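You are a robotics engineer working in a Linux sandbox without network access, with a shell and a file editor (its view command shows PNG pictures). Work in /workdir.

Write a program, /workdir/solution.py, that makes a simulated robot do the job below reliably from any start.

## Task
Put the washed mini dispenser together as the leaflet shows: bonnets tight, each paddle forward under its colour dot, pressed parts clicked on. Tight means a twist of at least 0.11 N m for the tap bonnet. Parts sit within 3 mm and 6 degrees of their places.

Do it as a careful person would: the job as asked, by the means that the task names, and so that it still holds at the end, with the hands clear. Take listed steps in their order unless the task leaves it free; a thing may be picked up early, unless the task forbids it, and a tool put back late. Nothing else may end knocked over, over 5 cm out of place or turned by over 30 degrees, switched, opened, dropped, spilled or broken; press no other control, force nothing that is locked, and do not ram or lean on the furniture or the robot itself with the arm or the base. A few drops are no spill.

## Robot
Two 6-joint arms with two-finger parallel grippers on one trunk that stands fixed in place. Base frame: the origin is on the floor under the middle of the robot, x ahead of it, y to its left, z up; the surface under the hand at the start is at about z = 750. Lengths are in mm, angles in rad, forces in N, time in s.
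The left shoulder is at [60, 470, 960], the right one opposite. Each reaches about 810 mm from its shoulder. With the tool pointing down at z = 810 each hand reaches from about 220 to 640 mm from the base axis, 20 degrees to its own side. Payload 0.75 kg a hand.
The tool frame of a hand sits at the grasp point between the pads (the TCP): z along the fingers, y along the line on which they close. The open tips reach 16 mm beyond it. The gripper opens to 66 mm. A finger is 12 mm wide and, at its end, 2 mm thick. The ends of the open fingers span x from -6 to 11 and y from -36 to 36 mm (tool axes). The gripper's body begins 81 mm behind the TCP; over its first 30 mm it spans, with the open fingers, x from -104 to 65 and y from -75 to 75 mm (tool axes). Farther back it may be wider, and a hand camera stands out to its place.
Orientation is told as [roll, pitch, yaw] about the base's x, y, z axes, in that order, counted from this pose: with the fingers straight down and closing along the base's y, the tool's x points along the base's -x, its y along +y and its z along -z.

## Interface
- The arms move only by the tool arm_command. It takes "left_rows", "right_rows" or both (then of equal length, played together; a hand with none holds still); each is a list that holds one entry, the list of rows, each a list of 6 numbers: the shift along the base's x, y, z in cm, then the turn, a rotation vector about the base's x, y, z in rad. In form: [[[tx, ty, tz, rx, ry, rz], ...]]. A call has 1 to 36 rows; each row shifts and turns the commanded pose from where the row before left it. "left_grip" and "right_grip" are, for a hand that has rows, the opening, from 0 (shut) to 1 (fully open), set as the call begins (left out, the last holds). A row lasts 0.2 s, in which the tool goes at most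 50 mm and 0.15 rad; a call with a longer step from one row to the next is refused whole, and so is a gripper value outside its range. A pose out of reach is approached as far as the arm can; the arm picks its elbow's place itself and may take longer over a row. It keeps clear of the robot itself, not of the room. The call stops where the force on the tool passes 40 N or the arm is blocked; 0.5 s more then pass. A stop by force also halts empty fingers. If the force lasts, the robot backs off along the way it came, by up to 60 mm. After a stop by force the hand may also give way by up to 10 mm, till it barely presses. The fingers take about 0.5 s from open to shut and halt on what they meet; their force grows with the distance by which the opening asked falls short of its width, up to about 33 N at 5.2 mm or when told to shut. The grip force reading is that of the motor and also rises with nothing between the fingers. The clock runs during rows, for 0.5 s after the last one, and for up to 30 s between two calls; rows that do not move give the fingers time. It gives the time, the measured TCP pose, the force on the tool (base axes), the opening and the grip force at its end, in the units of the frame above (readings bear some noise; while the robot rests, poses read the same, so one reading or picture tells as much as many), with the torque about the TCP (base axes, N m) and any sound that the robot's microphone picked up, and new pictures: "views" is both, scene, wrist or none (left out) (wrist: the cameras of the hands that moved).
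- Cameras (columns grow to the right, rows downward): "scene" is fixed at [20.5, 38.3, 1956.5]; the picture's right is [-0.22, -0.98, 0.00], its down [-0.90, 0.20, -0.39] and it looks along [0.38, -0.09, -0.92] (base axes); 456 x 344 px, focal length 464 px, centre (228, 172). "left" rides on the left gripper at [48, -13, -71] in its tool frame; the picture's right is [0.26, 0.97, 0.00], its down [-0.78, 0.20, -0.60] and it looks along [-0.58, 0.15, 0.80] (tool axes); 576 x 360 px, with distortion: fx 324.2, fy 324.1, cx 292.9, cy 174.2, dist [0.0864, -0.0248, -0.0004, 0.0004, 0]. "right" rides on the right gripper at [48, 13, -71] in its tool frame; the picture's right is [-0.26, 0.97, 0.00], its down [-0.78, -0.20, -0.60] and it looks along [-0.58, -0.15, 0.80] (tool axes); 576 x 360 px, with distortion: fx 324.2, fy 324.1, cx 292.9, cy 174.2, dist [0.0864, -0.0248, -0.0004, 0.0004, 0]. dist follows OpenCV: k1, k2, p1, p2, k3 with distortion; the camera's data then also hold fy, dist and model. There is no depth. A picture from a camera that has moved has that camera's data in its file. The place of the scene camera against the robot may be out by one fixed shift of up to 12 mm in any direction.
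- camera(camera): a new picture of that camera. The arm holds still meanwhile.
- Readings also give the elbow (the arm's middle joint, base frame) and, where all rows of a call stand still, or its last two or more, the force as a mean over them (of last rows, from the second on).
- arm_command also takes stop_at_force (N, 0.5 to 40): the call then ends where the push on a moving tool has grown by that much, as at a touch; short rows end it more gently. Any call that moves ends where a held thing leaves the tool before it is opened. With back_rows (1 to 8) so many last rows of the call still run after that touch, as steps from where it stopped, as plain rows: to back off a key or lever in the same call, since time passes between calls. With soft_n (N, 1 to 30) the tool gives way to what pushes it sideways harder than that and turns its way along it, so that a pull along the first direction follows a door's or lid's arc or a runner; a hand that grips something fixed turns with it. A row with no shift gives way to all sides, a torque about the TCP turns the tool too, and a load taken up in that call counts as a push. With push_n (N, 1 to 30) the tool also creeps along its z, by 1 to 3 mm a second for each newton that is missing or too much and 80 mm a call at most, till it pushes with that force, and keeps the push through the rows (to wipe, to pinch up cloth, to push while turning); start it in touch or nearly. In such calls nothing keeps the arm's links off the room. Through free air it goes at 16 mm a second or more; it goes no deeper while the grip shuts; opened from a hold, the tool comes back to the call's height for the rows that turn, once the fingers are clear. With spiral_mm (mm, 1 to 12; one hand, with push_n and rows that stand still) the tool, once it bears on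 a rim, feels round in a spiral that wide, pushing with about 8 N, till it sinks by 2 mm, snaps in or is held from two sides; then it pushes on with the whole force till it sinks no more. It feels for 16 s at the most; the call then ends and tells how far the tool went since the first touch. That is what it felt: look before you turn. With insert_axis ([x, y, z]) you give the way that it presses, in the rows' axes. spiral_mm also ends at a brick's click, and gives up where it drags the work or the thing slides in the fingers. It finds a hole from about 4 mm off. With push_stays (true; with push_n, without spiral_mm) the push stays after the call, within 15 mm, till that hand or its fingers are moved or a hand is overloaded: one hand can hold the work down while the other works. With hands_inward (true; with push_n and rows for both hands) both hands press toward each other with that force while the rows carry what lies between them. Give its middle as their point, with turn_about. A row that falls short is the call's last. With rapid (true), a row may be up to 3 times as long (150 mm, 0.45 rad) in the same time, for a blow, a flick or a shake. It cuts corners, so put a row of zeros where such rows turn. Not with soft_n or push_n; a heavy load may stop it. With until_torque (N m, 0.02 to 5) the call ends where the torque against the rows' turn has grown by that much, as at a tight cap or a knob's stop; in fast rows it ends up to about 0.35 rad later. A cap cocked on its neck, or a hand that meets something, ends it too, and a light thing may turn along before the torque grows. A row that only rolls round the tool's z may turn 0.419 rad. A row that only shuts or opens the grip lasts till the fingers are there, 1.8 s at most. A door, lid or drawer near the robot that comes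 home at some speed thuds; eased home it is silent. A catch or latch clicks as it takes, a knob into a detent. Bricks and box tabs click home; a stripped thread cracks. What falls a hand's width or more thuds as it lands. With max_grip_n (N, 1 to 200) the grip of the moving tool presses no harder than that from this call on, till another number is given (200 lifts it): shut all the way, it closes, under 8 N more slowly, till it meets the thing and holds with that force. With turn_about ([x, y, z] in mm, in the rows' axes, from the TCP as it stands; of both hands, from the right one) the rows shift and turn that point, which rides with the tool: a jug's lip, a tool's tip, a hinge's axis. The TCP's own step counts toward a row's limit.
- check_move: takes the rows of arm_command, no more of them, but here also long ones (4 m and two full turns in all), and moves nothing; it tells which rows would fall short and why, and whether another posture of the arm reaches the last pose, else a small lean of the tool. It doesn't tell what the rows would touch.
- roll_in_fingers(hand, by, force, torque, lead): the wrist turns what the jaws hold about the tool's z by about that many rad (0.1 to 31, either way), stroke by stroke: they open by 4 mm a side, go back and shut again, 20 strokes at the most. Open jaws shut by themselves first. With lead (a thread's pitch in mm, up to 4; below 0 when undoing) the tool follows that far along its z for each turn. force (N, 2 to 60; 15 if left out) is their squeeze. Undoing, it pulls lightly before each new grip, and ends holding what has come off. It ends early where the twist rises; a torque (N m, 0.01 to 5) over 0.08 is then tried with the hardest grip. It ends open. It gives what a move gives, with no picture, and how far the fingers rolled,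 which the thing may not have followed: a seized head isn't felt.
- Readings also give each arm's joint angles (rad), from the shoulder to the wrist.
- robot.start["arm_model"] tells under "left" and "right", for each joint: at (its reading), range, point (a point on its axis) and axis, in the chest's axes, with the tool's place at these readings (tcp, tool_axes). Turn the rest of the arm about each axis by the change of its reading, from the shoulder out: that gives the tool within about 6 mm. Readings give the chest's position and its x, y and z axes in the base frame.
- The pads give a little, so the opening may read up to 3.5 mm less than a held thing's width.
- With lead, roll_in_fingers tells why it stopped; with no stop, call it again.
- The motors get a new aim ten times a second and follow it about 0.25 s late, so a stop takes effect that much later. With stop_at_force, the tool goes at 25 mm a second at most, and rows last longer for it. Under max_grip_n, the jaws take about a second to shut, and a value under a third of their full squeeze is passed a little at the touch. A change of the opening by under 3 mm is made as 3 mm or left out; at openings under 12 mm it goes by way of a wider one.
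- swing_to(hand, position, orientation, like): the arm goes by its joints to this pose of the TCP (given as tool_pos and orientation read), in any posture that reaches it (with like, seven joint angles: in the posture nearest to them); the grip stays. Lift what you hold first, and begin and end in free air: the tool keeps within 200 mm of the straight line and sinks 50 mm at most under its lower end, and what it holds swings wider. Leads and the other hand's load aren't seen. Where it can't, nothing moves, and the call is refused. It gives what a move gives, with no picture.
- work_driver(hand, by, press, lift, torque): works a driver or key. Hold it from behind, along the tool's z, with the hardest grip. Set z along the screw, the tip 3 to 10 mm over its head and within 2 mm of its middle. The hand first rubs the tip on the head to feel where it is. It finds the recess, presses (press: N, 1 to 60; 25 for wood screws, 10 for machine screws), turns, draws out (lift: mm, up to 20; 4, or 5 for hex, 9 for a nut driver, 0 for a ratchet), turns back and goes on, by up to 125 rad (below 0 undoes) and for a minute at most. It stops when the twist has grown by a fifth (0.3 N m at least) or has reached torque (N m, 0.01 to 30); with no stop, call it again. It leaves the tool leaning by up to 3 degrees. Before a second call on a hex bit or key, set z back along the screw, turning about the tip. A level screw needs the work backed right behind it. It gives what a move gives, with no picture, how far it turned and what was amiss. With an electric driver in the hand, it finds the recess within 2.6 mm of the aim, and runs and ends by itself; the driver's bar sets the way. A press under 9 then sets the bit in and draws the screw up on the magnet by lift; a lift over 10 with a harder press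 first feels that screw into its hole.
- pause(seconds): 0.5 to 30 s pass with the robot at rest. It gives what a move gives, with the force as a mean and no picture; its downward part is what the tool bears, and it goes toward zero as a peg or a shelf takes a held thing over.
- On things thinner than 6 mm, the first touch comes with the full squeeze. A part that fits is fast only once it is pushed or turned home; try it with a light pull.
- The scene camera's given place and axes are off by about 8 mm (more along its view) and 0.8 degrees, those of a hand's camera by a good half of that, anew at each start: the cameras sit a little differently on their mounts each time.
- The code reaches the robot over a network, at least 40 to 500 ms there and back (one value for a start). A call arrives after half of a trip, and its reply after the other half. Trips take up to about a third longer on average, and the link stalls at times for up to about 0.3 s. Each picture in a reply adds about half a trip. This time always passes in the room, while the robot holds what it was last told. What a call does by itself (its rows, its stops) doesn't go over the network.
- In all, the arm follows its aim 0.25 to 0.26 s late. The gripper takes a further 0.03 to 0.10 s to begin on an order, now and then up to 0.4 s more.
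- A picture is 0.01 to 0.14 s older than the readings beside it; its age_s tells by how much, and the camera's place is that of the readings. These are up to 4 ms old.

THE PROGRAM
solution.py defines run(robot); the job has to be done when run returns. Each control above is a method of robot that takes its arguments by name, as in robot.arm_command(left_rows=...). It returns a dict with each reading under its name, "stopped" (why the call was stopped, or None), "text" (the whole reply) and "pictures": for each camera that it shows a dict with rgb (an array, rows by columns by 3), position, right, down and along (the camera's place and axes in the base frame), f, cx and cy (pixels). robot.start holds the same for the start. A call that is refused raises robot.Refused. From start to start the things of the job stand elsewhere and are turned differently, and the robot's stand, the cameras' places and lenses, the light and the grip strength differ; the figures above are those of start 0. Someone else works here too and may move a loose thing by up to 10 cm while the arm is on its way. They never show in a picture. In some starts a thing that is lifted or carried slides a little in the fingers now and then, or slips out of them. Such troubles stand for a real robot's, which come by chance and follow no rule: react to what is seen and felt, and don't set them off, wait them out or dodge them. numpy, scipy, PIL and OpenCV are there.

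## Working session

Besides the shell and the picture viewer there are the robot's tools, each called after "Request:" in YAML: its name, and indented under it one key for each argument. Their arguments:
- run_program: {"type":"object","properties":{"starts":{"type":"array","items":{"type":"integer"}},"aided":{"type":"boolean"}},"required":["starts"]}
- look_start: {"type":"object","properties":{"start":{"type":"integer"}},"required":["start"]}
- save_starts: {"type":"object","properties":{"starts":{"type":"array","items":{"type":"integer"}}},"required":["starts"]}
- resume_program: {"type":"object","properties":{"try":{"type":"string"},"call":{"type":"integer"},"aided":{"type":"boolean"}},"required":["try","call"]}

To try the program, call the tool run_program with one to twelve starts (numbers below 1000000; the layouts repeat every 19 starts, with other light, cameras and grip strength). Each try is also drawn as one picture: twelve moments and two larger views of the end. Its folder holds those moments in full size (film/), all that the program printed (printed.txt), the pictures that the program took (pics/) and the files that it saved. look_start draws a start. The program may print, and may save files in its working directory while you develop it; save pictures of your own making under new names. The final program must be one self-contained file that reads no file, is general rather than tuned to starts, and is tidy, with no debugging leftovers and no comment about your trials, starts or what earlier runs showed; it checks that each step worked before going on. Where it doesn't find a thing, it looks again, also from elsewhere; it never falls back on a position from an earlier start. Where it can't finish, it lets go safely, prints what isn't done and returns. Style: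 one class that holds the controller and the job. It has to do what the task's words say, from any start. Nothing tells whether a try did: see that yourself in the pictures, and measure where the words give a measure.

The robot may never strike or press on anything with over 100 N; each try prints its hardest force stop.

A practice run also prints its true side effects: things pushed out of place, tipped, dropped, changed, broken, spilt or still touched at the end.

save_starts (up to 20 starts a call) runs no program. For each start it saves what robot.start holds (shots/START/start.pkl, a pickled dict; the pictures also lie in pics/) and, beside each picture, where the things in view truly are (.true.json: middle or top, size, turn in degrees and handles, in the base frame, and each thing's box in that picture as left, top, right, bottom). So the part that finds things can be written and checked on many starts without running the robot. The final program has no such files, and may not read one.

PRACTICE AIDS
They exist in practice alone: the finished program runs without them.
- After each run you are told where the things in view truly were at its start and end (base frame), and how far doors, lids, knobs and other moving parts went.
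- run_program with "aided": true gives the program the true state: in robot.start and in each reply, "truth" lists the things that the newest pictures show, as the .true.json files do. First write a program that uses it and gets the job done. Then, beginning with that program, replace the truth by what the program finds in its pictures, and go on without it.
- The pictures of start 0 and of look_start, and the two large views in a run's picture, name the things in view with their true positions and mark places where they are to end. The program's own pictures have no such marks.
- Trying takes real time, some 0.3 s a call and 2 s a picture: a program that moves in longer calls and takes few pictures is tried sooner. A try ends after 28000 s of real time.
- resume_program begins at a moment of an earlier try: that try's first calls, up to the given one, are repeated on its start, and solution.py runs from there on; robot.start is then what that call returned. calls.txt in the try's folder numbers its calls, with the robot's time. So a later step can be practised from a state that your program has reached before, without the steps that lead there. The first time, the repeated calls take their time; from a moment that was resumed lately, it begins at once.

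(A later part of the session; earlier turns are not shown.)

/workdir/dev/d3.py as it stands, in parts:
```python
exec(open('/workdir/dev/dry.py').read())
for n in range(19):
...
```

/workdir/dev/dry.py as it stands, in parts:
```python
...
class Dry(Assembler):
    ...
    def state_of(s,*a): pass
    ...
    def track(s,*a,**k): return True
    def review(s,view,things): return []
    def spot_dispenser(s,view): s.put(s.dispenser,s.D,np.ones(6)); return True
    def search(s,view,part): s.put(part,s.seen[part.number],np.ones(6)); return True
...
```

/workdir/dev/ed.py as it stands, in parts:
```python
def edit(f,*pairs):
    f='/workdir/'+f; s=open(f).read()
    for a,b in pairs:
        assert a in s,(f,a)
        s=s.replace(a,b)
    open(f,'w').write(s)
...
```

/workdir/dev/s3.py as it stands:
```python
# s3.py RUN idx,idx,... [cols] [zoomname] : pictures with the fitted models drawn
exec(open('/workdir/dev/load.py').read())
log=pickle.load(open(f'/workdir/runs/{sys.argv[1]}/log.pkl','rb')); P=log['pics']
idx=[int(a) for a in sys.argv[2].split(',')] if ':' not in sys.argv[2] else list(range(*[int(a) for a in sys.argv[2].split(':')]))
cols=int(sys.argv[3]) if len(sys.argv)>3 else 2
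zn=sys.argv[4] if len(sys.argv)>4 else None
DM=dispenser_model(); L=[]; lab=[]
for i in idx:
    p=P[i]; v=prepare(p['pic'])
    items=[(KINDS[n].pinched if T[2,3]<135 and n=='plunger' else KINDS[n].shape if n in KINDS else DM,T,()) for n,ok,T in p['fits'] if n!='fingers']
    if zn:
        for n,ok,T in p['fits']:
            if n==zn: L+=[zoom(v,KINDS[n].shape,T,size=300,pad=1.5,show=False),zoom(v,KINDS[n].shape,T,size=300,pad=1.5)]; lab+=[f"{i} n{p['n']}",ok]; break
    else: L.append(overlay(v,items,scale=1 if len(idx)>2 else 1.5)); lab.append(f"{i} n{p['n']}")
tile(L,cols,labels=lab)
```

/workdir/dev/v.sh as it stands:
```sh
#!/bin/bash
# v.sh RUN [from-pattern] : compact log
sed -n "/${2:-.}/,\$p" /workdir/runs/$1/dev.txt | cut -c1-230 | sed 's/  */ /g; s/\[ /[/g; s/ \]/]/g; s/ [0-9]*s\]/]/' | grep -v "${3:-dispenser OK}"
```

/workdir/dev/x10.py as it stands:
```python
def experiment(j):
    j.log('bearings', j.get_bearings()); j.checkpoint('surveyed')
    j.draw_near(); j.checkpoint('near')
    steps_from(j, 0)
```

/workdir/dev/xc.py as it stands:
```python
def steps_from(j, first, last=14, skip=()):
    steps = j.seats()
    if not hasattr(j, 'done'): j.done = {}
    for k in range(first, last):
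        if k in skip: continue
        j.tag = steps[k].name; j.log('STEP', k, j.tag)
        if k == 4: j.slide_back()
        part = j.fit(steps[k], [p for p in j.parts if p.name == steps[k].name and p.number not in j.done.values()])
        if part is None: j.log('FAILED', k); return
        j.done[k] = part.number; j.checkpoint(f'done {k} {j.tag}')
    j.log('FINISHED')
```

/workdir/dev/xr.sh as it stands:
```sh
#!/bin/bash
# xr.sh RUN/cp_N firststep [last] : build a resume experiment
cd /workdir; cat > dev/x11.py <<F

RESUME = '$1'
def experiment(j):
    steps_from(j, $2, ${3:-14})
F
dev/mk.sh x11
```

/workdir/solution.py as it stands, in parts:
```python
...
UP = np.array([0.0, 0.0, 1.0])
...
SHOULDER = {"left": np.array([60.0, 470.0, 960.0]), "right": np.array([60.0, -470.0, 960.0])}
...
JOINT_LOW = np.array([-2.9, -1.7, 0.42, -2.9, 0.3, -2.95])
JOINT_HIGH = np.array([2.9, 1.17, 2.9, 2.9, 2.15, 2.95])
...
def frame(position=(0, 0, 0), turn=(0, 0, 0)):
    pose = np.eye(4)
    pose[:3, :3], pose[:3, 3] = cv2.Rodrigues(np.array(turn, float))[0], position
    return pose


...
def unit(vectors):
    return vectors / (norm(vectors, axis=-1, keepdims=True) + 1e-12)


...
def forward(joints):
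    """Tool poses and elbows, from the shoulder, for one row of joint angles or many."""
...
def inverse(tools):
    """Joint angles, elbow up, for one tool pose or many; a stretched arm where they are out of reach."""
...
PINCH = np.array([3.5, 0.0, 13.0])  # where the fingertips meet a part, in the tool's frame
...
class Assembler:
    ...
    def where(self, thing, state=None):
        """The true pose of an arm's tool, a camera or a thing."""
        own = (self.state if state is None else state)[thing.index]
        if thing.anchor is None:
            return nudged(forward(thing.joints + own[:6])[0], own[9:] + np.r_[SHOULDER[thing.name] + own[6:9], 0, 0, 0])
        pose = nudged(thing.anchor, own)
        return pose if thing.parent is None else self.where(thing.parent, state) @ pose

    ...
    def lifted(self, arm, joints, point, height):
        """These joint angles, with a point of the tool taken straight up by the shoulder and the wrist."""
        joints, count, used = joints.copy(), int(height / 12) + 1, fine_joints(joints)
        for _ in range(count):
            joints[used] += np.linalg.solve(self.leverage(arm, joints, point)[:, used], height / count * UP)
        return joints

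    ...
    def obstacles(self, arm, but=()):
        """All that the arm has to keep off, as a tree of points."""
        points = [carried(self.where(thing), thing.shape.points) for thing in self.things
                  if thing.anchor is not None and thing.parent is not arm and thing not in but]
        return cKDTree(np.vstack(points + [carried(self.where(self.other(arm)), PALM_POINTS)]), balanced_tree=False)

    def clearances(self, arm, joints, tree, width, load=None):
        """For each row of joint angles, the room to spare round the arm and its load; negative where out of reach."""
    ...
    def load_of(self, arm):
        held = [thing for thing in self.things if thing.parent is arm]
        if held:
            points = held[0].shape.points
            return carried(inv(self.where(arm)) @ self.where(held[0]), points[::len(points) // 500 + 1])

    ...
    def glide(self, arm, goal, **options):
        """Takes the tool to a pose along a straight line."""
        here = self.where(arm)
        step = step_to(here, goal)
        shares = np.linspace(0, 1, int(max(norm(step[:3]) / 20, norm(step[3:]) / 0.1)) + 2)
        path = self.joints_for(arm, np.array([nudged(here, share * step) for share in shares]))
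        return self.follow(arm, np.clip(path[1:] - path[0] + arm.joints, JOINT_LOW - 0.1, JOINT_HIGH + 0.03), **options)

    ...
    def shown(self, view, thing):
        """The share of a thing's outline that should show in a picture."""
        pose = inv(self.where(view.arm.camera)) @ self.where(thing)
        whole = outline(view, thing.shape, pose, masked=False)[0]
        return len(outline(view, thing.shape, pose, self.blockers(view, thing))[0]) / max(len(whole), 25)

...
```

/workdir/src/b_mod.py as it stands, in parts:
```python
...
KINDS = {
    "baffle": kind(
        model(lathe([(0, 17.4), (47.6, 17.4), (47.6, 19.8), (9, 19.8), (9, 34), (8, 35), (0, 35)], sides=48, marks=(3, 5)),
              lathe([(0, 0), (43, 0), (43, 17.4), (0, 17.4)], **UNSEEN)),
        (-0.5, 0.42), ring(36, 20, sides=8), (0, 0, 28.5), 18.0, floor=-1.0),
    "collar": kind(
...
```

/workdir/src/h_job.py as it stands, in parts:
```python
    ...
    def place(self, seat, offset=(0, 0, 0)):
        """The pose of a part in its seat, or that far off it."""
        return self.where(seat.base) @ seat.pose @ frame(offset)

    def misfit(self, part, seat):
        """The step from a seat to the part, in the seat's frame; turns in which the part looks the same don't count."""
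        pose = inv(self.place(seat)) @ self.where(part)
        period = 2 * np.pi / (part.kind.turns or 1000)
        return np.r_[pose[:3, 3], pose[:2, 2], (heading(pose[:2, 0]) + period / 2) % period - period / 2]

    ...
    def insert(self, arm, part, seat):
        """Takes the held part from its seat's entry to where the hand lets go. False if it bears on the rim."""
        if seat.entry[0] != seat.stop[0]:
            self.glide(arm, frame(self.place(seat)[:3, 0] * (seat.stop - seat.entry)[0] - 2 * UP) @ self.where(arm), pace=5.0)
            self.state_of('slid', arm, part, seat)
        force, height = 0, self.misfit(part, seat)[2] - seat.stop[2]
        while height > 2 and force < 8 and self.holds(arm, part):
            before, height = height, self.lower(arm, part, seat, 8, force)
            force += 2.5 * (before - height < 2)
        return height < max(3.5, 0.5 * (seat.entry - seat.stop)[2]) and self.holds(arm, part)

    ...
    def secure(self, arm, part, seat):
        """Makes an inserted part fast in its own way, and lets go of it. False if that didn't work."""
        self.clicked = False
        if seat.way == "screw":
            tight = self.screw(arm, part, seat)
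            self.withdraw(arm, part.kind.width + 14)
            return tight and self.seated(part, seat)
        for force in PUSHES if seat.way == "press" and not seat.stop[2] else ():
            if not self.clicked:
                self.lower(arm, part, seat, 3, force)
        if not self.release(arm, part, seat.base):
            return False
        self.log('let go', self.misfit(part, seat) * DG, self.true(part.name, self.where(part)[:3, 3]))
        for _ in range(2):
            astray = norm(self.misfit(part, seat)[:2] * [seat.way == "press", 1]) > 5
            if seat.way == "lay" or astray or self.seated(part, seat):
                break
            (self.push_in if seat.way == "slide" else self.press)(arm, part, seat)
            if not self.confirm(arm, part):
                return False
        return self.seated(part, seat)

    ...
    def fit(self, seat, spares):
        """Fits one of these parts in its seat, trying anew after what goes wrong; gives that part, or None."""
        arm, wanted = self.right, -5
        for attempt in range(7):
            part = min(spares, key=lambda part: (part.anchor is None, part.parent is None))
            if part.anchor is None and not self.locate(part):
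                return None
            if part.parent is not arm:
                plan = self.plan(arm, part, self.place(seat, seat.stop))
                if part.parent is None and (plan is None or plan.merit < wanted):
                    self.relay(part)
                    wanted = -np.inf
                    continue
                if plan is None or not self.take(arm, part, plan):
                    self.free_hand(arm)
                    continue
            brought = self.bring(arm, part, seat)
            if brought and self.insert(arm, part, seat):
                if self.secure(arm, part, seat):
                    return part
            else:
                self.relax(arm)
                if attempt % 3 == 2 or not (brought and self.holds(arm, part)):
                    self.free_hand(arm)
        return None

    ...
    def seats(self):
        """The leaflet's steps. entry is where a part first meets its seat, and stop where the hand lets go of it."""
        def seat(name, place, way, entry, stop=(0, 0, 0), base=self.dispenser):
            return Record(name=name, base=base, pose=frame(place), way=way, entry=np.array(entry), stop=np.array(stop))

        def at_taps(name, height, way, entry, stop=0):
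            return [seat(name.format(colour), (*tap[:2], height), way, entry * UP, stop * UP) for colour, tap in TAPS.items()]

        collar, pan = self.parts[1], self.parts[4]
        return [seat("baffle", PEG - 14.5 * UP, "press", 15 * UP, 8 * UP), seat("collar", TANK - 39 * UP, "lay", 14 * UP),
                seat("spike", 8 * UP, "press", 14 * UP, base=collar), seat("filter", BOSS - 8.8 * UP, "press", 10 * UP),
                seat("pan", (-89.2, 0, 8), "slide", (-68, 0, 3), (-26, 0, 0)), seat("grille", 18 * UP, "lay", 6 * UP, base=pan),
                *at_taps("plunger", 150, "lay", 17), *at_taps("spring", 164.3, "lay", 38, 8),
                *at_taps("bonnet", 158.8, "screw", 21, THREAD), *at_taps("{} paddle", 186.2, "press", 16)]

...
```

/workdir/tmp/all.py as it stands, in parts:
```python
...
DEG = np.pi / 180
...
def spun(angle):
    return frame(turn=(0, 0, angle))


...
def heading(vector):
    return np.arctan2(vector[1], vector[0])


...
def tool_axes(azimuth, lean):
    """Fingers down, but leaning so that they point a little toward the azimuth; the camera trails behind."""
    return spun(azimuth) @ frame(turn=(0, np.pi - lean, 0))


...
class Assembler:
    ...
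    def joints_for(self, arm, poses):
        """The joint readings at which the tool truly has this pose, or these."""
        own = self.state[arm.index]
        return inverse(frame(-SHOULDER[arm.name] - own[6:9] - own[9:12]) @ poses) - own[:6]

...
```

```bash
cd /workdir; cat > tmp/e.py <<'F'
exec(open('/workdir/dev/ed.py').read())
edit('src/h_job.py',('"slide", (-68, 0, 3), (-26, 0, 0))','"slide", (-26, 0, 10), (-26, 0, 0))'),
("""        if seat.entry[0] != seat.stop[0]:
            self.glide(arm, frame(self.place(seat)[:3, 0] * (seat.stop - seat.entry)[0] - 2 * UP) @ self.where(arm), pace=5.0)
            self.state_of('slid', arm, part, seat)
""",""),
("""            astray = norm(self.misfit(part, seat)[:2] * [seat.way == "press", 1]) > 5
""","""            astray = (np.abs(self.misfit(part, seat)) > [40 if seat.way == "slide" else 5, 5, 12, 0.15, 0.15, 0.07]).any()
"""))
edit('dev/dry.py',("    def review(s,view,things): return []","    def review(s,view,things): return []\n    def shown(s,*a): return 0"))
F
python3 tmp/e.py; dev/xr.sh 026_start3/cp_227 4 ; sed -i 's/for attempt in range(7)/for attempt in range(3)/' solution.py
cat > dev/d5.py <<'F'
exec(open('/workdir/dev/dry.py').read()); exec(open('/workdir/dev/xc.py').read()); exec(open('/workdir/dev/x10.py').read())
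class D2(Dry):
    def route(s,arm,goal):
        r=super().route(arm,goal)
        if r is None:
            tree,load=s.obstacles(arm),s.load_of(arm); print('FAIL',arm.name,arm.joints,goal,s.where(arm)[:3,3],forward(goal)[0][:3,3]+SHOULDER[arm.name], 'D',s.D[:3,3])
            for nm,q in(('start',arm.joints),('goal',goal)):
                tool=forward(q)[0]; back=-unit(tool[:3,3]*[1,1,0])
                V=[inverse(frame(up*UP+draw*back)@tool) for up,draw in ((10,50),(50,50),(120,20),(110,110),(200,70),(320,150))]+[s.lifted(arm,q,PINCH,h) for h in (40,90,140)]
                for v in np.clip(V,JOINT_LOW+.03,JOINT_HIGH-.03): print(nm,v,s.clearances(arm,np.linspace(q,v,8),tree,arm.width,load).round())
            print(s.clearances(arm,np.linspace(arm.joints,goal,20),tree,arm.width,load).round()); sys.exit()
        return r
j=D2(int(sys.argv[1])); experiment(j)
F
python3 dev/d5.py 7 > tmp/o1 & python3 dev/d5.py 8; wait; cat tmp/o1
```

```text
FAIL right [ 1.13  0.68  1.41 -0.53  0.92  1.45] [ 0.79  0.75  0.74 -0.04  1.18  0.1 ] [358.22 -20.41 823.68] [515.06 -22.92 985.63] D [551.  10. 750.]
start [ 1.15  0.52  1.66 -0.57  0.85  1.53] [11. 10. 11. 13. 16. 18. 20. 20.]
start [ 1.15  0.45  1.63 -0.53  0.93  1.46] [11. 15. 20. 20. 20. 20. 20. 14.]
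start [ 1.14  0.46  1.37 -0.45  1.16  1.31] [11. 15. 16. 12.  1.  1.  1.  1.]
start [ 1.18  0.19  1.81 -0.5   1.01  1.44] [11. 20. 20.  9.  8. 10. 20. 20.]
start [ 1.16  0.24  1.43 -0.43  1.3   1.26] [11. 18.  3.  1.  1. 12. 20. 20.]
start [ 1.2  -0.01  1.36 -0.42  1.61  1.16] [11. 12.  0. 18. 20. 20. 20. 20.]
start [ 1.14  0.6   1.41 -0.53  0.97  1.45] [11. 14. 14. 15. 15. 16. 16. 17.]
start [ 1.14  0.51  1.41 -0.53  1.02  1.45] [11. 14. 15. 15. 12.  4.  1.  1.]
start [ 1.15  0.41  1.41 -0.53  1.03  1.45] [11. 14. 15.  4.  1.  0.  0.  4.]
goal [ 0.79  0.5   1.13 -0.05  1.03  0.11] [13.  8.  2.  0.  1.  1.  1.  1.]
goal [ 0.79  0.5   1.   -0.04  1.17  0.1 ] [13.  7.  1.  0.  1.  1.  3.  9.]
goal [ 0.79  0.82  0.45 -0.04  1.65  0.08] [13.  7.  1.  1.  0.  0.  1.  1.]
goal [ 0.79  0.28  1.15 -0.04  1.24  0.1 ] [13.  1.  1. 13. 20. 20. 20. 20.]
goal [ 0.79  0.67  0.45 -0.04  1.8   0.07] [13.  2.  1.  8. 20. 20. 20. 20.]
goal [ 0.79  0.45  0.45 -0.04  2.02  0.07] [13.  1. 20. 20. 20. 20. 20. 20.]
goal [ 0.79  0.69  0.74 -0.04  1.17  0.1 ] [13. 14. 14. 14. 14. 14. 16. 19.]
goal [ 0.79  0.61  0.74 -0.04  1.14  0.1 ] [13. 14. 15. 17. 20. 20. 20. 20.]
goal [ 0.79  0.55  0.74 -0.04  1.09  0.1 ] [13. 13. 15. 20. 20. 20. 20. 20.]
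[11.  6. -3. -3. -3. -3. -3. -3. -3. -3. -3. -3. -3. -2. -2. -1. -2.  1.  6. 13.]
FAIL right [ 0.3   0.52  1.65  0.    0.96 -1.22] [ 1.02  0.61  1.47 -0.    1.05 -0.61] [ 492.12 -337.25  816.98] [316.   -57.48 824.83] D [459. -53. 750.]
start [ 0.3   0.37  1.87 -0.    0.88 -1.22] [20. 20. 20. 20. 20. 20. 20. 20.]
start [ 0.3   0.3   1.83 -0.    1.   -1.22] [20. 20. 20. 20. 20. 20. 20. 20.]
start [ 0.3   0.29  1.58 -0.    1.25 -1.22] [20. 20. 20. 20. 20. 20. 20. 20.]
start [ 0.3   0.03  1.98 -0.    1.12 -1.22] [20. 20. 20. 20. 20. 20. 20. 20.]
start [ 0.3   0.07  1.61 -0.    1.44 -1.22] [20. 20. 20. 20. 20. 20. 20. 20.]
start [ 0.3  -0.17  1.49 -0.    1.81 -1.22] [20. 20. 20. 20. 20. 20. 20. 20.]
start [ 0.3   0.43  1.65  0.    1.02 -1.22] [20. 20. 20. 20. 20. 20. 20. 20.]
start [ 0.3   0.32  1.65  0.    1.06 -1.22] [20. 20. 20. 20. 20. 20. 20. 20.]
start [ 0.3   0.21  1.65  0.    1.09 -1.22] [20. 20. 20. 20. 20. 20. 20. 20.]
goal [ 1.02  0.45  1.72 -0.    0.96 -0.61] [ 6.  0. -3. -3. -3. -3. -2. -2.]
goal [ 1.02  0.38  1.67 -0.    1.07 -0.61] [ 6.  0. -2.  3. 10. 17. 20. 20.]
goal [ 1.02  0.4   1.41 -0.    1.33 -0.61] [6. 5. 9. 3. 1. 1. 0. 1.]
goal [ 1.02  0.12  1.84 -0.    1.16 -0.61] [ 6.  1. 15. 16. 19. 20. 20. 20.]
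goal [ 1.02  0.18  1.45 -0.    1.5  -0.61] [ 6. 12.  1.  1.  1. 20. 20. 20.]
goal [ 1.02 -0.05  1.34 -0.    1.84 -0.61] [ 6.  3.  1. 20. 20. 20. 20. 20.]
goal [ 1.02  0.53  1.47 -0.    1.1  -0.61] [6. 5. 5. 5. 8. 9. 9. 8.]
goal [ 1.02  0.42  1.47 -0.    1.15 -0.61] [6. 5. 8. 8. 2. 1. 1. 1.]
goal [ 1.02  0.32  1.47 -0.    1.16 -0.61] [ 6.  7.  6.  2.  1.  1.  0. 11.]
[20. 20. 20. 20.  9. -3. -3. -3. -3. -3. -4. -3. -3. -4. -3. -3. -3. -3. -3.  6.]
```

Request:
resume_program:
  try: "026_start3"
  call: 227
  aided: true

```text
start 3: the program ran to its end; ended at 782 s after 61 calls; force stops 0; side effects: none; picture: runs/028_start3/film.png
truly, at the start (base frame, mm): mini dispenser middle [466.0, -3.0, 870.0], turned -94.0 degrees; bottle collar middle [350.0, 260.0, 778.0], turned -90.0 degrees; tap plunger middle [293.0, -173.0, 780.0], turned -90.0 degrees; tap spring middle [293.0, -223.0, 763.0], turned -90.0 degrees; tap plunger middle [355.0, -173.0, 780.0], turned -90.0 degrees; tap spring middle [355.0, -223.0, 763.0], turned -90.0 degrees; drip pan middle [513.0, -285.0, 766.0], turned -90.0 degrees; drip grille middle [427.0, -285.0, 769.0], turned -90.0 degrees; tank baffle middle [510.0, 465.0, 770.0], turned 167.0 degrees; bottle spike middle [345.0, 395.0, 773.0], turned -90.0 degrees; air filter middle [401.0, 386.0, 764.0], turned -128.0 degrees; tap bonnet middle [293.0, -279.0, 767.0], turned -90.0 degrees; red paddle middle [325.0, -337.0, 764.0], turned -90.0 degrees; tap bonnet middle [355.0, -279.0, 767.0], turned -90.0 degrees; blue paddle middle [325.0, -397.0, 764.0], turned -90.0 degrees; parts tray middle [405.0, -285.0, 756.0], turned -90.0 degrees
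truly, at the end (base frame, mm): mini dispenser middle [466.0, -3.0, 870.0], turned -94.0 degrees; bottle collar middle [507.0, -6.0, 964.0], turned 138.0 degrees; tap plunger middle [293.0, -173.0, 780.0], turned -90.0 degrees; tap plunger middle [355.0, -173.0, 780.0], turned -90.0 degrees; drip pan middle [377.0, 4.0, 770.0], turned -94.0 degrees; drip grille middle [284.0, -24.0, 757.0], turned -93.0 degrees; bottle spike middle [507.0, -6.0, 968.0], turned -62.0 degrees; air filter middle [561.0, -86.0, 990.0], turned -108.0 degrees; tap bonnet middle [293.0, -279.0, 767.0], turned -90.0 degrees; red paddle middle [325.0, -337.0, 764.0], turned -90.0 degrees; tap bonnet middle [355.0, -279.0, 767.0], turned -90.0 degrees; blue paddle middle [325.0, -397.0, 764.0], turned -90.0 degrees; parts tray middle [405.0, -285.0, 756.0], turned -90.0 degrees; parts tray middle [405.0, 305.0, 756.0], turned -90.0 degrees
calls 288 pics 12 real 246
```

```bash
cd /workdir; dev/v.sh 028_start3 . "dispenser OK\|NO None"; python3 dev/s3.py 028_start3 2,3,4,5,6,7,8,9,10,11 3
```

```text
[227] STEP 4 pan
[227] displaced [-0.88 0.98 -0.]
[227] displaced [-0.88 0.98 -0.]
[227] plan right pan lean 0 here 3.2 there 3.2 q [1.07 0.91 1.05 -0.02 1.21 -0.44]
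[227] route 326.52103810674464 [20. 20.]
[229] pic 0 right pan OK share 0.99 n 311 surprise 1.3 step [-0.29 0.31 0.17 0.04 0.23 0.02]
[233] at grasp [0.4 0. 0.57 -0.13 0.2 0.2]
[234] width 1.9 33.0
[236] pic 1 right pan OK share 0.97 n 58 surprise 0.5 step [0.13 -0.13 0.12 0.38 0.11 0.53]
[236] spin merit 3.376576781286305
[236] route inf [20. 5.22]
[237] spin merit 3.712198819666589
[237] route 853.9813064473269 [20. 16.72]
[239] set F [-0.9 -0.1 2.4] w 1.9 q3 1.39 lag [0. 19. 2. 0. 1. 0.] part [0.35 0.62 3.54 0.22 0.11 0.05] Tz 0.0 <[294.0, -21.0, 766.0] yaw -94.0 tilt 1 z [753.0, 778.0]> 
[240] set F [-4.4 -10. 9.9] w 1.9 q3 1.39 lag [-0. 31. 2. 1. -5. 0.] part [0.22 0.34 0.02 0.12 0.15 0.05] Tz -0.01 <[294.0, -21.0, 762.0] yaw -94.0 tilt 0 z [750.0, 774.0]> 
[244] pic 2 right pan OK share 0.99 n 288 surprise 0.5 step [-0.08 -0.7 -0.33 0.07 0.57 0.19]
[244] plan right pan lean 0 here 3.7 there 3.2 q [1.07 0.91 1.05 -0.02 1.21 -0.44]
[244] route 10.748221685993128 [15.5 15.01]
[246] pic 3 right pan OK share 0.99 n 304 surprise 1.4 step [-0.51 -0.27 -0.1 0. -0.01 0.03]
[249] at grasp [0.23 0.32 0.45 -0.02 -0.05 0.13]
[250] width 1.9 33.2
[252] pic 4 right pan OK share 0.96 n 56 surprise 1.2 step [0.07 -0.57 0.74 -0.17 -0.01 0.4]
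[252] spin merit 3.2444422458094273
[252] route 318.5675715185138 [16.32 5.93]
[254] pic 5 right pan OK share 1.00 n 58 surprise 0.2 step [-0. -0.02 0.03 0.11 -0.04 -0.01]
[254] seen F [-4.2 -7. 2.] w 1.9 q3 1.05 lag [-2. 22. -5. -2. 2. -5.] part [-27.6 -0.4 32.89 -0.16 -0.42 -0.27] Tz -0.02 <[350.0, 4.0, 803.0] yaw -94.0 tilt 1 z [790.0, 815.0]> 
[257] pic 6 right pan OK share 1.00 n 59 surprise 0.1 step [-0. 0.01 -0.01 0.03 -0.02 0.02]
[257] seen F [-3.1 -6. 1.] w 1.9 q3 1.04 lag [-0. 21. 3. -3. 3. 2.] part [-26.32 1.01 14.61 -0.2 -0.12 0.01] Tz 0.01 <[351.0, 5.0, 784.0] yaw -94.0 tilt 1 z [771.0, 796.0]> 
[258] settled F [-5.1 -8.2 2.] w 1.9 q3 1.04 lag [0. 21. -0. -1. -2. -2.] part [-26.11 -0.62 11.91 -0.23 0.34 -0.02] Tz 0.02 <[351.0, 4.0, 781.0] yaw -94.0 tilt 1 z [768.0, 794.0]> 
[259] lower 8 0 F [-3.3 -6. 5.3] w 1.9 q3 1.04 lag [0. 24. 1. 3. -8. -5.] part [-25.6 -1.08 5.09 -0.31 0.55 -0.24] Tz -0.08 <[352.0, 4.0, 776.0] yaw -95.0 tilt 3 z [760.0, 792.0]> 
[260] lower 8 0.0 F [-5.7 -12. 5.2] w 1.9 q3 1.04 lag [0. 27. 2. 4. -3. 0.] part [-24.99 0.79 2.92 -0.42 0.17 -0.25] Tz 0.01 <[352.0, 5.0, 773.0] yaw -95.0 tilt 3 z [757.0, 789.0]> 
[261] lower 8 0.0 F [-5.4 -10.7 4.1] w 1.9 q3 1.04 lag [0. 28. 0. 3. 0. -5.] part [-25.4 0.81 2.86 -0.33 0.12 -0.58] Tz 0.01 <[351.0, 6.0, 773.0] yaw -95.0 tilt 2 z [758.0, 788.0]> 
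[262] lower 8 2.5 F [-3.5 -7.6 4.9] w 1.9 q3 1.04 lag [0. 27. 4. -1. 0. -0.] part [-26.08 0.31 -0.54 -0.11 0.34 -0.62] Tz -0.01 <[351.0, 5.0, 770.0] yaw -95.0 tilt 1 z [758.0, 783.0]> 
[266] pic 7 right pan OK share 0.99 n 295 surprise 0.4 step [-0.44 0.12 -0.1 -0.01 0.51 0.28]
[266] let go [-25.6 0.62 0.4 0.54 -0.17 -0.54] <[352.0, 6.0, 770.0] yaw -95.0 tilt 0 z [758.0, 782.0]>
[266] misfit pan [-25.6 0.62 0.4 0.54 -0.17 -0.54] <[352.0, 6.0, 770.0] yaw -95.0 tilt 0 z [758.0, 782.0]> <[466.0, -3.0, 870.0] yaw -94.0 tilt 0 z [750.0, 989.0]>
[266] tool merit 4.4523523502245945 [1.16 0.83 1.24 -0.44 0.99 1.39] 21.0
[266] route 390.13878772576663 [-2.66 5.53]
[268] push in 2 [-1.92 -0.24 -1.11 0.04 0.04 -0.26] <[377.0, 4.0, 770.0] yaw -94.0 tilt 0 z [758.0, 782.0]> <[466.0, -3.0, 870.0] yaw -94.0 tilt 0 z [750.0, 989.0]> F [-8.4 -10.4 2.6] w 0.0 q3 1.25 lag [-12. 22. -14. -
[269] push in 6 [-1.29 -0.02 -0.28 0.15 0.22 -0.46] <[377.0, 4.0, 770.0] yaw -94.0 tilt 0 z [758.0, 782.0]> <[466.0, -3.0, 870.0] yaw -94.0 tilt 0 z [750.0, 989.0]> F [-7.6 3.2 -2.4] w 0.0 q3 1.24 lag [-24. -1. -11. -16. 
[271] pic 8 right pan OK share 0.97 n 326 surprise 2.9 step [2.21 0.8 -1.18 -0.79 0.55 0.02]
[271] misfit pan [-0.49 1.69 0.65 -0.77 -0.11 0.38] <[377.0, 4.0, 770.0] yaw -94.0 tilt 0 z [758.0, 782.0]> <[466.0, -3.0, 870.0] yaw -94.0 tilt 0 z [750.0, 989.0]>
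[271] misfit pan [-0.49 1.69 0.65 -0.77 -0.11 0.38] <[377.0, 4.0, 770.0] yaw -94.0 tilt 0 z [758.0, 782.0]> <[466.0, -3.0, 870.0] yaw -94.0 tilt 0 z [750.0, 989.0]>
[271] CHECKPOINT done 4 pan 271
[271] STEP 5 grille
[271] plan right grille lean 28 here -3.3 there 2.3 q [1.17 0.83 1.23 -0.6 1. 1.53]
[271] route 713.9551896353862 [4.71 20.]
[273] pic 9 right grille OK share 0.87 n 293 surprise 1.9 step [-0.83 -0.73 -0.24 -0.09 0.07 -0.03]
[277] at grasp [-0.27 0.32 -0.61 -8.93 -2.83 10.27]
[278] width 7.6 32.7
[280] pic 10 right grille OK share 0.59 n 172 surprise 2.9 step [-0.15 0.14 0.13 3. -5.56 1.04]
[280] pic 10 right grille OK share 0.58 n 172 surprise 2.7 step [-0.15 0.39 0.4 2.88 -5.82 1.29]
[280] pic 10 right grille OK share 0.90 n 217 surprise 4.5 step [0.47 -2.59 10.66 -4.84 -6.2 11.97]
[280] spin merit -inf
[281] spin merit 2.3927633885198363
[281] route 692.6224786385478 [20. 19.72]
[283] set F [-1.3 -3.2 3.2] w 6.8 q3 1.58 lag [-2. 19. -0. -3. -8. 0.] part [-0.57 -1.87 3.34 0.18 0.14 -0.46] Tz -0.06 <[286.0, -24.0, 769.0] yaw -94.0 tilt 3 z [759.0, 779.0]> 
[284] set F [-0.5 -0.5 2.4] w 6.8 q3 1.58 lag [0. 20. 2. -6. -7. -2.] part [-1.4 -2.13 -5.42 -0.04 0.37 -0.22] Tz -0.12 <[285.0, -24.0, 760.0] yaw -93.0 tilt 3 z [750.0, 770.0]> 
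[288] pic 11 right grille OK share 0.92 n 286 surprise 2.4 step [-2.84 -4.27 3.06 1.42 0.14 -1.]
[288] plan right grille None
[288] plan left grille None
[288] plan right grille None
[288] plan right grille None
[288] plan left grille None
[288] plan right grille None
[288] FAILED 5
```

```bash
cd /workdir; python3 - <<'F'
import pickle,numpy as np
np.set_printoptions(linewidth=200,suppress=True,precision=2)
log=pickle.load(open('runs/028_start3/log.pkl','rb'))
for c in log['calls']:
    if 272<=c['n']<=281: r=c['reply']; print(c['n'],np.delete(r['right_joint angles'],2),r['right_tool_pos'],r['right_contact_force'],len(c['kw']['right_rows'][0]))
F
```

```text
272 [ 0.66  0.22  2.25 -0.87  0.41  1.39] [399.3, -285.4, 828.2] [5.5, 5.8, -3.2] 21
273 [ 0.66  0.22  2.26 -0.87  0.41  1.39] [399.2, -285.5, 828.2] [5.9, 5.6, -2.5] 1
274 [ 0.61  0.32  2.22 -0.95  0.32  1.65] [414.8, -285.8, 801.9] [-3.5, -1.8, 3.4] 9
275 [ 0.59  0.35  2.22 -0.93  0.28  1.63] [413.5, -287.8, 787.9] [-0.8, -0.6, 3.3] 11
276 [ 0.58  0.36  2.22 -0.94  0.26  1.65] [414.4, -286.1, 786.6] [-0.3, 1.4, 1.8] 4
277 [ 0.58  0.36  2.22 -0.93  0.26  1.63] [413.7, -286.3, 786.2] [-0.9, -0.7, 3.0] 3
278 [ 0.58  0.36  2.22 -0.91  0.26  1.61] [412.9, -286.6, 785.6] [-3.4, -1.0, 3.9] 1
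279 [ 0.63  0.26  2.22 -0.88  0.39  1.58] [412.2, -286.8, 821.3] [3.7, 0.4, -6.0] 11
280 [ 0.63  0.26  2.22 -0.88  0.39  1.58] [412.2, -286.7, 821.5] [3.2, 1.0, -5.4] 1
281 [ 0.63  0.26  2.22 -0.87  0.39  1.58] [411.3, -286.6, 821.3] [1.5, 1.0, -1.2] 4
```

View /workdir/tmp/a.png

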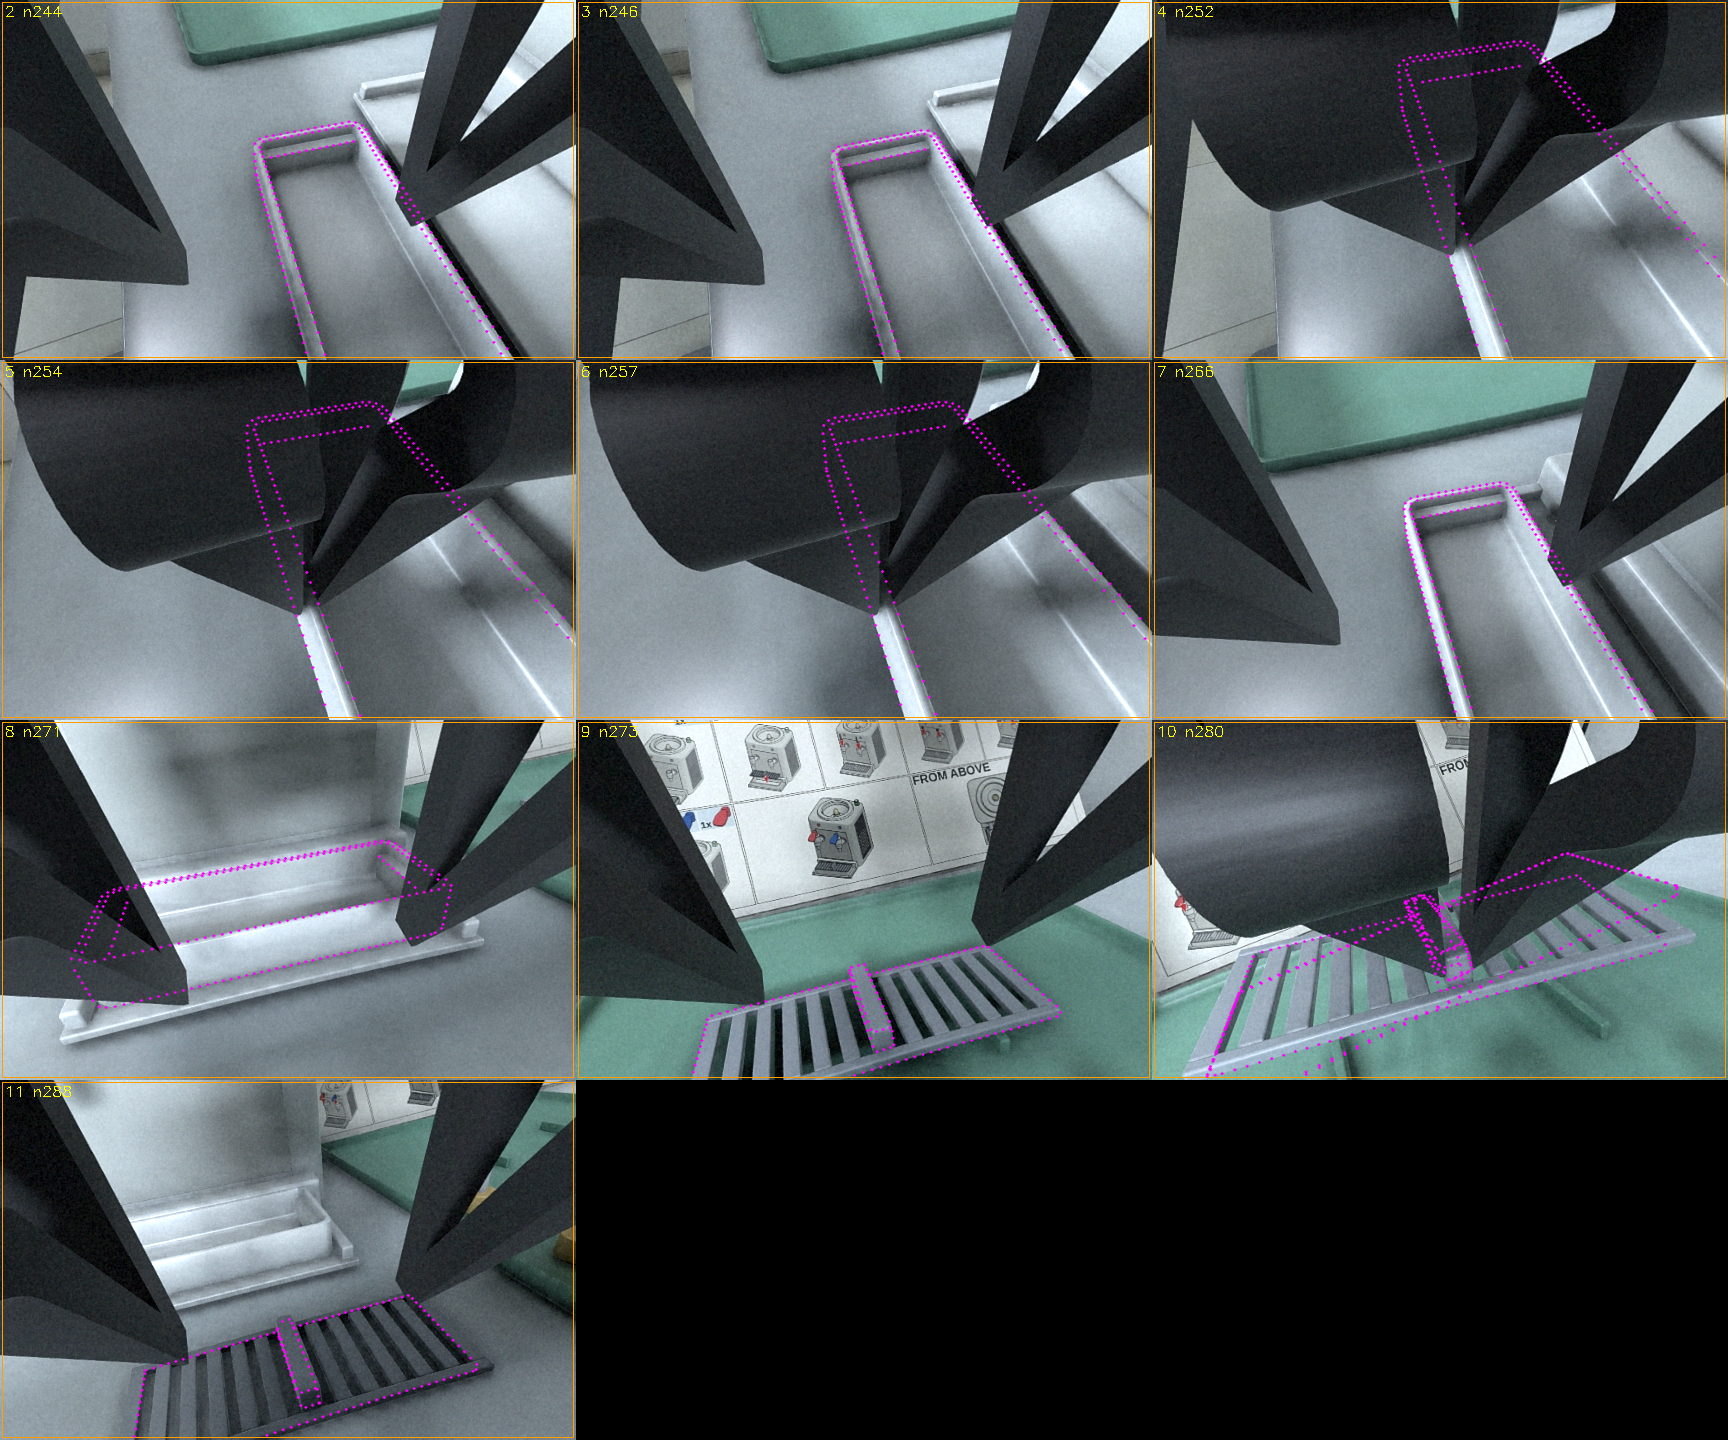

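```bash
cd /workdir; cat > tmp/q.py <<'F'
exec(open('/workdir/dev/dry.py').read())
for n in range(19):
    j=Dry(n); g=j.seen[j.parts[5].number]; p=j.seen[j.parts[4].number]; out=[]
    for nm,T in (('own',g),('panplace',p),('front',j.D@frame((-165,-20,0))),('seat',j.D@frame((-89,0,26)))):
        T=frame(T[:3,3])@spun((heading(T[:2,0])+np.pi/2)%np.pi-np.pi/2)
        q=j.joints_for(j.right,T@frame(KINDS['grille'].hold)@tool_axes(0,28*DEG)@frame(-PINCH)); out.append(f"{nm} {T[:2,3].round()} {heading(T[:2,0])/DEG:3.0f} q3..5 {q[2:5]}")
    print(n,*out,sep=' | ')
F
python3 tmp/q.py
```

```text
0 | own [ 477. -385.]   0 q3..5 [ 2.24 -1.01  0.15] | panplace [ 563. -385.]   0 q3..5 [ 1.89 -0.42  0.25] | front [ 336. -110.]   0 q3..5 [ 1.91 -0.81  0.63] | seat [412. -90.]   0 q3..5 [ 1.66 -0.66  0.71]
1 | own [ 533. -447.]  -4 q3..5 [ 2.05 -0.42  0.18] | panplace [ 619. -453.]  -4 q3..5 [ 1.67 -0.18  0.34] | front [ 401. -182.]   4 q3..5 [ 2.06 -0.95  0.43] | seat [ 475. -157.]   4 q3..5 [ 1.75 -0.64  0.54]
2 | own [ 439. -285.]  -4 q3..5 [ 2.19 -1.03  0.36] | panplace [ 525. -291.]  -4 q3..5 [ 1.89 -0.74  0.37] | front [305.  -9.]  -2 q3..5 [ 1.49 -0.63  0.88] | seat [382.   8.]  -2 q3..5 [ 1.23 -0.56  0.97]
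3 | own [ 427. -285.]   0 q3..5 [ 2.24 -1.11  0.31] | panplace [ 513. -285.]   0 q3..5 [ 1.95 -0.76  0.33] | front [300. -11.]  -4 q3..5 [ 1.49 -0.63  0.9 ] | seat [377.   3.]  -4 q3..5 [ 1.25 -0.56  0.98]
4 | own [ 536. -421.]   2 q3..5 [ 2.03 -0.24  0.17] | panplace [ 622. -418.]   2 q3..5 [ 1.65 -0.1   0.35] | front [ 389. -167.]   1 q3..5 [ 2.02 -0.91  0.5 ] | seat [ 465. -146.]   1 q3..5 [ 1.73 -0.66  0.59]
5 | own [ 427. -435.]   0 q3..5 [ 2.46 -2.16  0.08] | panplace [ 513. -435.]   0 q3..5 [ 2.13 -0.46  0.11] | front [ 306. -193.]   6 q3..5 [ 2.31 -1.15  0.45] | seat [ 379. -165.]   6 q3..5 [ 2.06 -0.84  0.49]
6 | own [ 584. -332.]   3 q3..5 [ 1.74 -0.36  0.35] | panplace [ 670. -327.]   3 q3..5 [ 1.29 -0.2   0.54] | front [435. -60.]   0 q3..5 [ 1.47 -0.63  0.74] | seat [511. -40.]   0 q3..5 [ 1.07 -0.49  0.91]
7 | own [ 434. -338.]  -3 q3..5 [ 2.31 -1.24  0.26] | panplace [ 520. -342.]  -3 q3..5 [ 2.01 -0.79  0.27] | front [295. -82.]   3 q3..5 [ 1.89 -0.78  0.67] | seat [370. -58.]   3 q3..5 [ 1.65 -0.65  0.74]
8 | own [ 527. -285.]   0 q3..5 [ 1.89 -0.67  0.36] | panplace [ 613. -285.]   0 q3..5 [ 1.51 -0.41  0.48] | front [386. -10.]   0 q3..5 [ 1.35 -0.6   0.85] | seat [462.  10.]   0 q3..5 [ 0.97 -0.49  1.01]
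9 | own [ 439. -371.]   2 q3..5 [ 2.36 -1.42  0.14] | panplace [ 525. -368.]   2 q3..5 [ 2.04 -0.62  0.19] | front [ 299. -114.]  -1 q3..5 [ 1.98 -0.82  0.65] | seat [375. -95.]  -1 q3..5 [ 1.77 -0.7   0.71]
10 | own [ 427. -283.]   1 q3..5 [ 2.24 -1.11  0.3 ] | panplace [ 513. -281.]   1 q3..5 [ 1.94 -0.75  0.32] | front [296. -30.]   4 q3..5 [ 1.67 -0.69  0.76] | seat [370.  -5.]   4 q3..5 [ 1.4  -0.59  0.85]
11 | own [ 437. -377.]  -2 q3..5 [ 2.37 -1.4   0.18] | panplace [ 523. -379.]  -2 q3..5 [ 2.05 -0.73  0.21] | front [ 286. -110.]   0 q3..5 [ 1.99 -0.82  0.66] | seat [362. -90.]   0 q3..5 [ 1.78 -0.7   0.71]
12 | own [ 527. -285.]   0 q3..5 [ 1.89 -0.67  0.36] | panplace [ 613. -285.]   0 q3..5 [ 1.51 -0.41  0.48] | front [393. -34.]   3 q3..5 [ 1.48 -0.64  0.75] | seat [468. -10.]   3 q3..5 [ 1.11 -0.5   0.91]
13 | own [ 477. -435.]   0 q3..5 [ 2.27 -0.83  0.07] | panplace [ 563. -435.]   0 q3..5 [ 1.92 -0.2   0.21] | front [ 344. -167.]  -3 q3..5 [ 2.09 -0.92  0.56] | seat [ 421. -151.]  -3 q3..5 [ 1.85 -0.73  0.62]
14 | own [ 538. -374.]  -3 q3..5 [ 1.98 -0.61  0.26] | panplace [ 624. -379.]  -3 q3..5 [ 1.6  -0.32  0.4 ] | front [ 385. -110.]   0 q3..5 [ 1.81 -0.77  0.62] | seat [461. -90.]   0 q3..5 [ 1.52 -0.6   0.72]
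15 | own [ 436. -453.]  -3 q3..5 [ 2.43 -1.98  0.07] | panplace [ 522. -458.]  -3 q3..5 [ 2.1  -0.41  0.12] | front [ 300. -195.]   5 q3..5 [ 2.32 -1.14  0.46] | seat [ 374. -169.]   5 q3..5 [ 2.08 -0.86  0.5 ]
16 | own [ 433. -327.]  -1 q3..5 [ 2.3  -1.22  0.25] | panplace [ 518. -329.]  -1 q3..5 [ 2.   -0.77  0.27] | front [286. -60.]   0 q3..5 [ 1.78 -0.72  0.75] | seat [362. -40.]   0 q3..5 [ 1.56 -0.63  0.82]
17 | own [ 432. -273.]  -2 q3..5 [ 2.19 -1.03  0.36] | panplace [ 518. -277.]  -2 q3..5 [ 1.9  -0.75  0.37] | front [301. -22.]   1 q3..5 [ 1.59 -0.66  0.81] | seat [377.  -1.]   1 q3..5 [ 1.33 -0.57  0.9 ]
18 | own [ 473. -348.]   5 q3..5 [ 2.22 -0.95  0.15] | panplace [ 559. -341.]   5 q3..5 [ 1.87 -0.39  0.26] | front [335. -60.]   0 q3..5 [ 1.71 -0.71  0.73] | seat [411. -40.]   0 q3..5 [ 1.44 -0.59  0.82]
```

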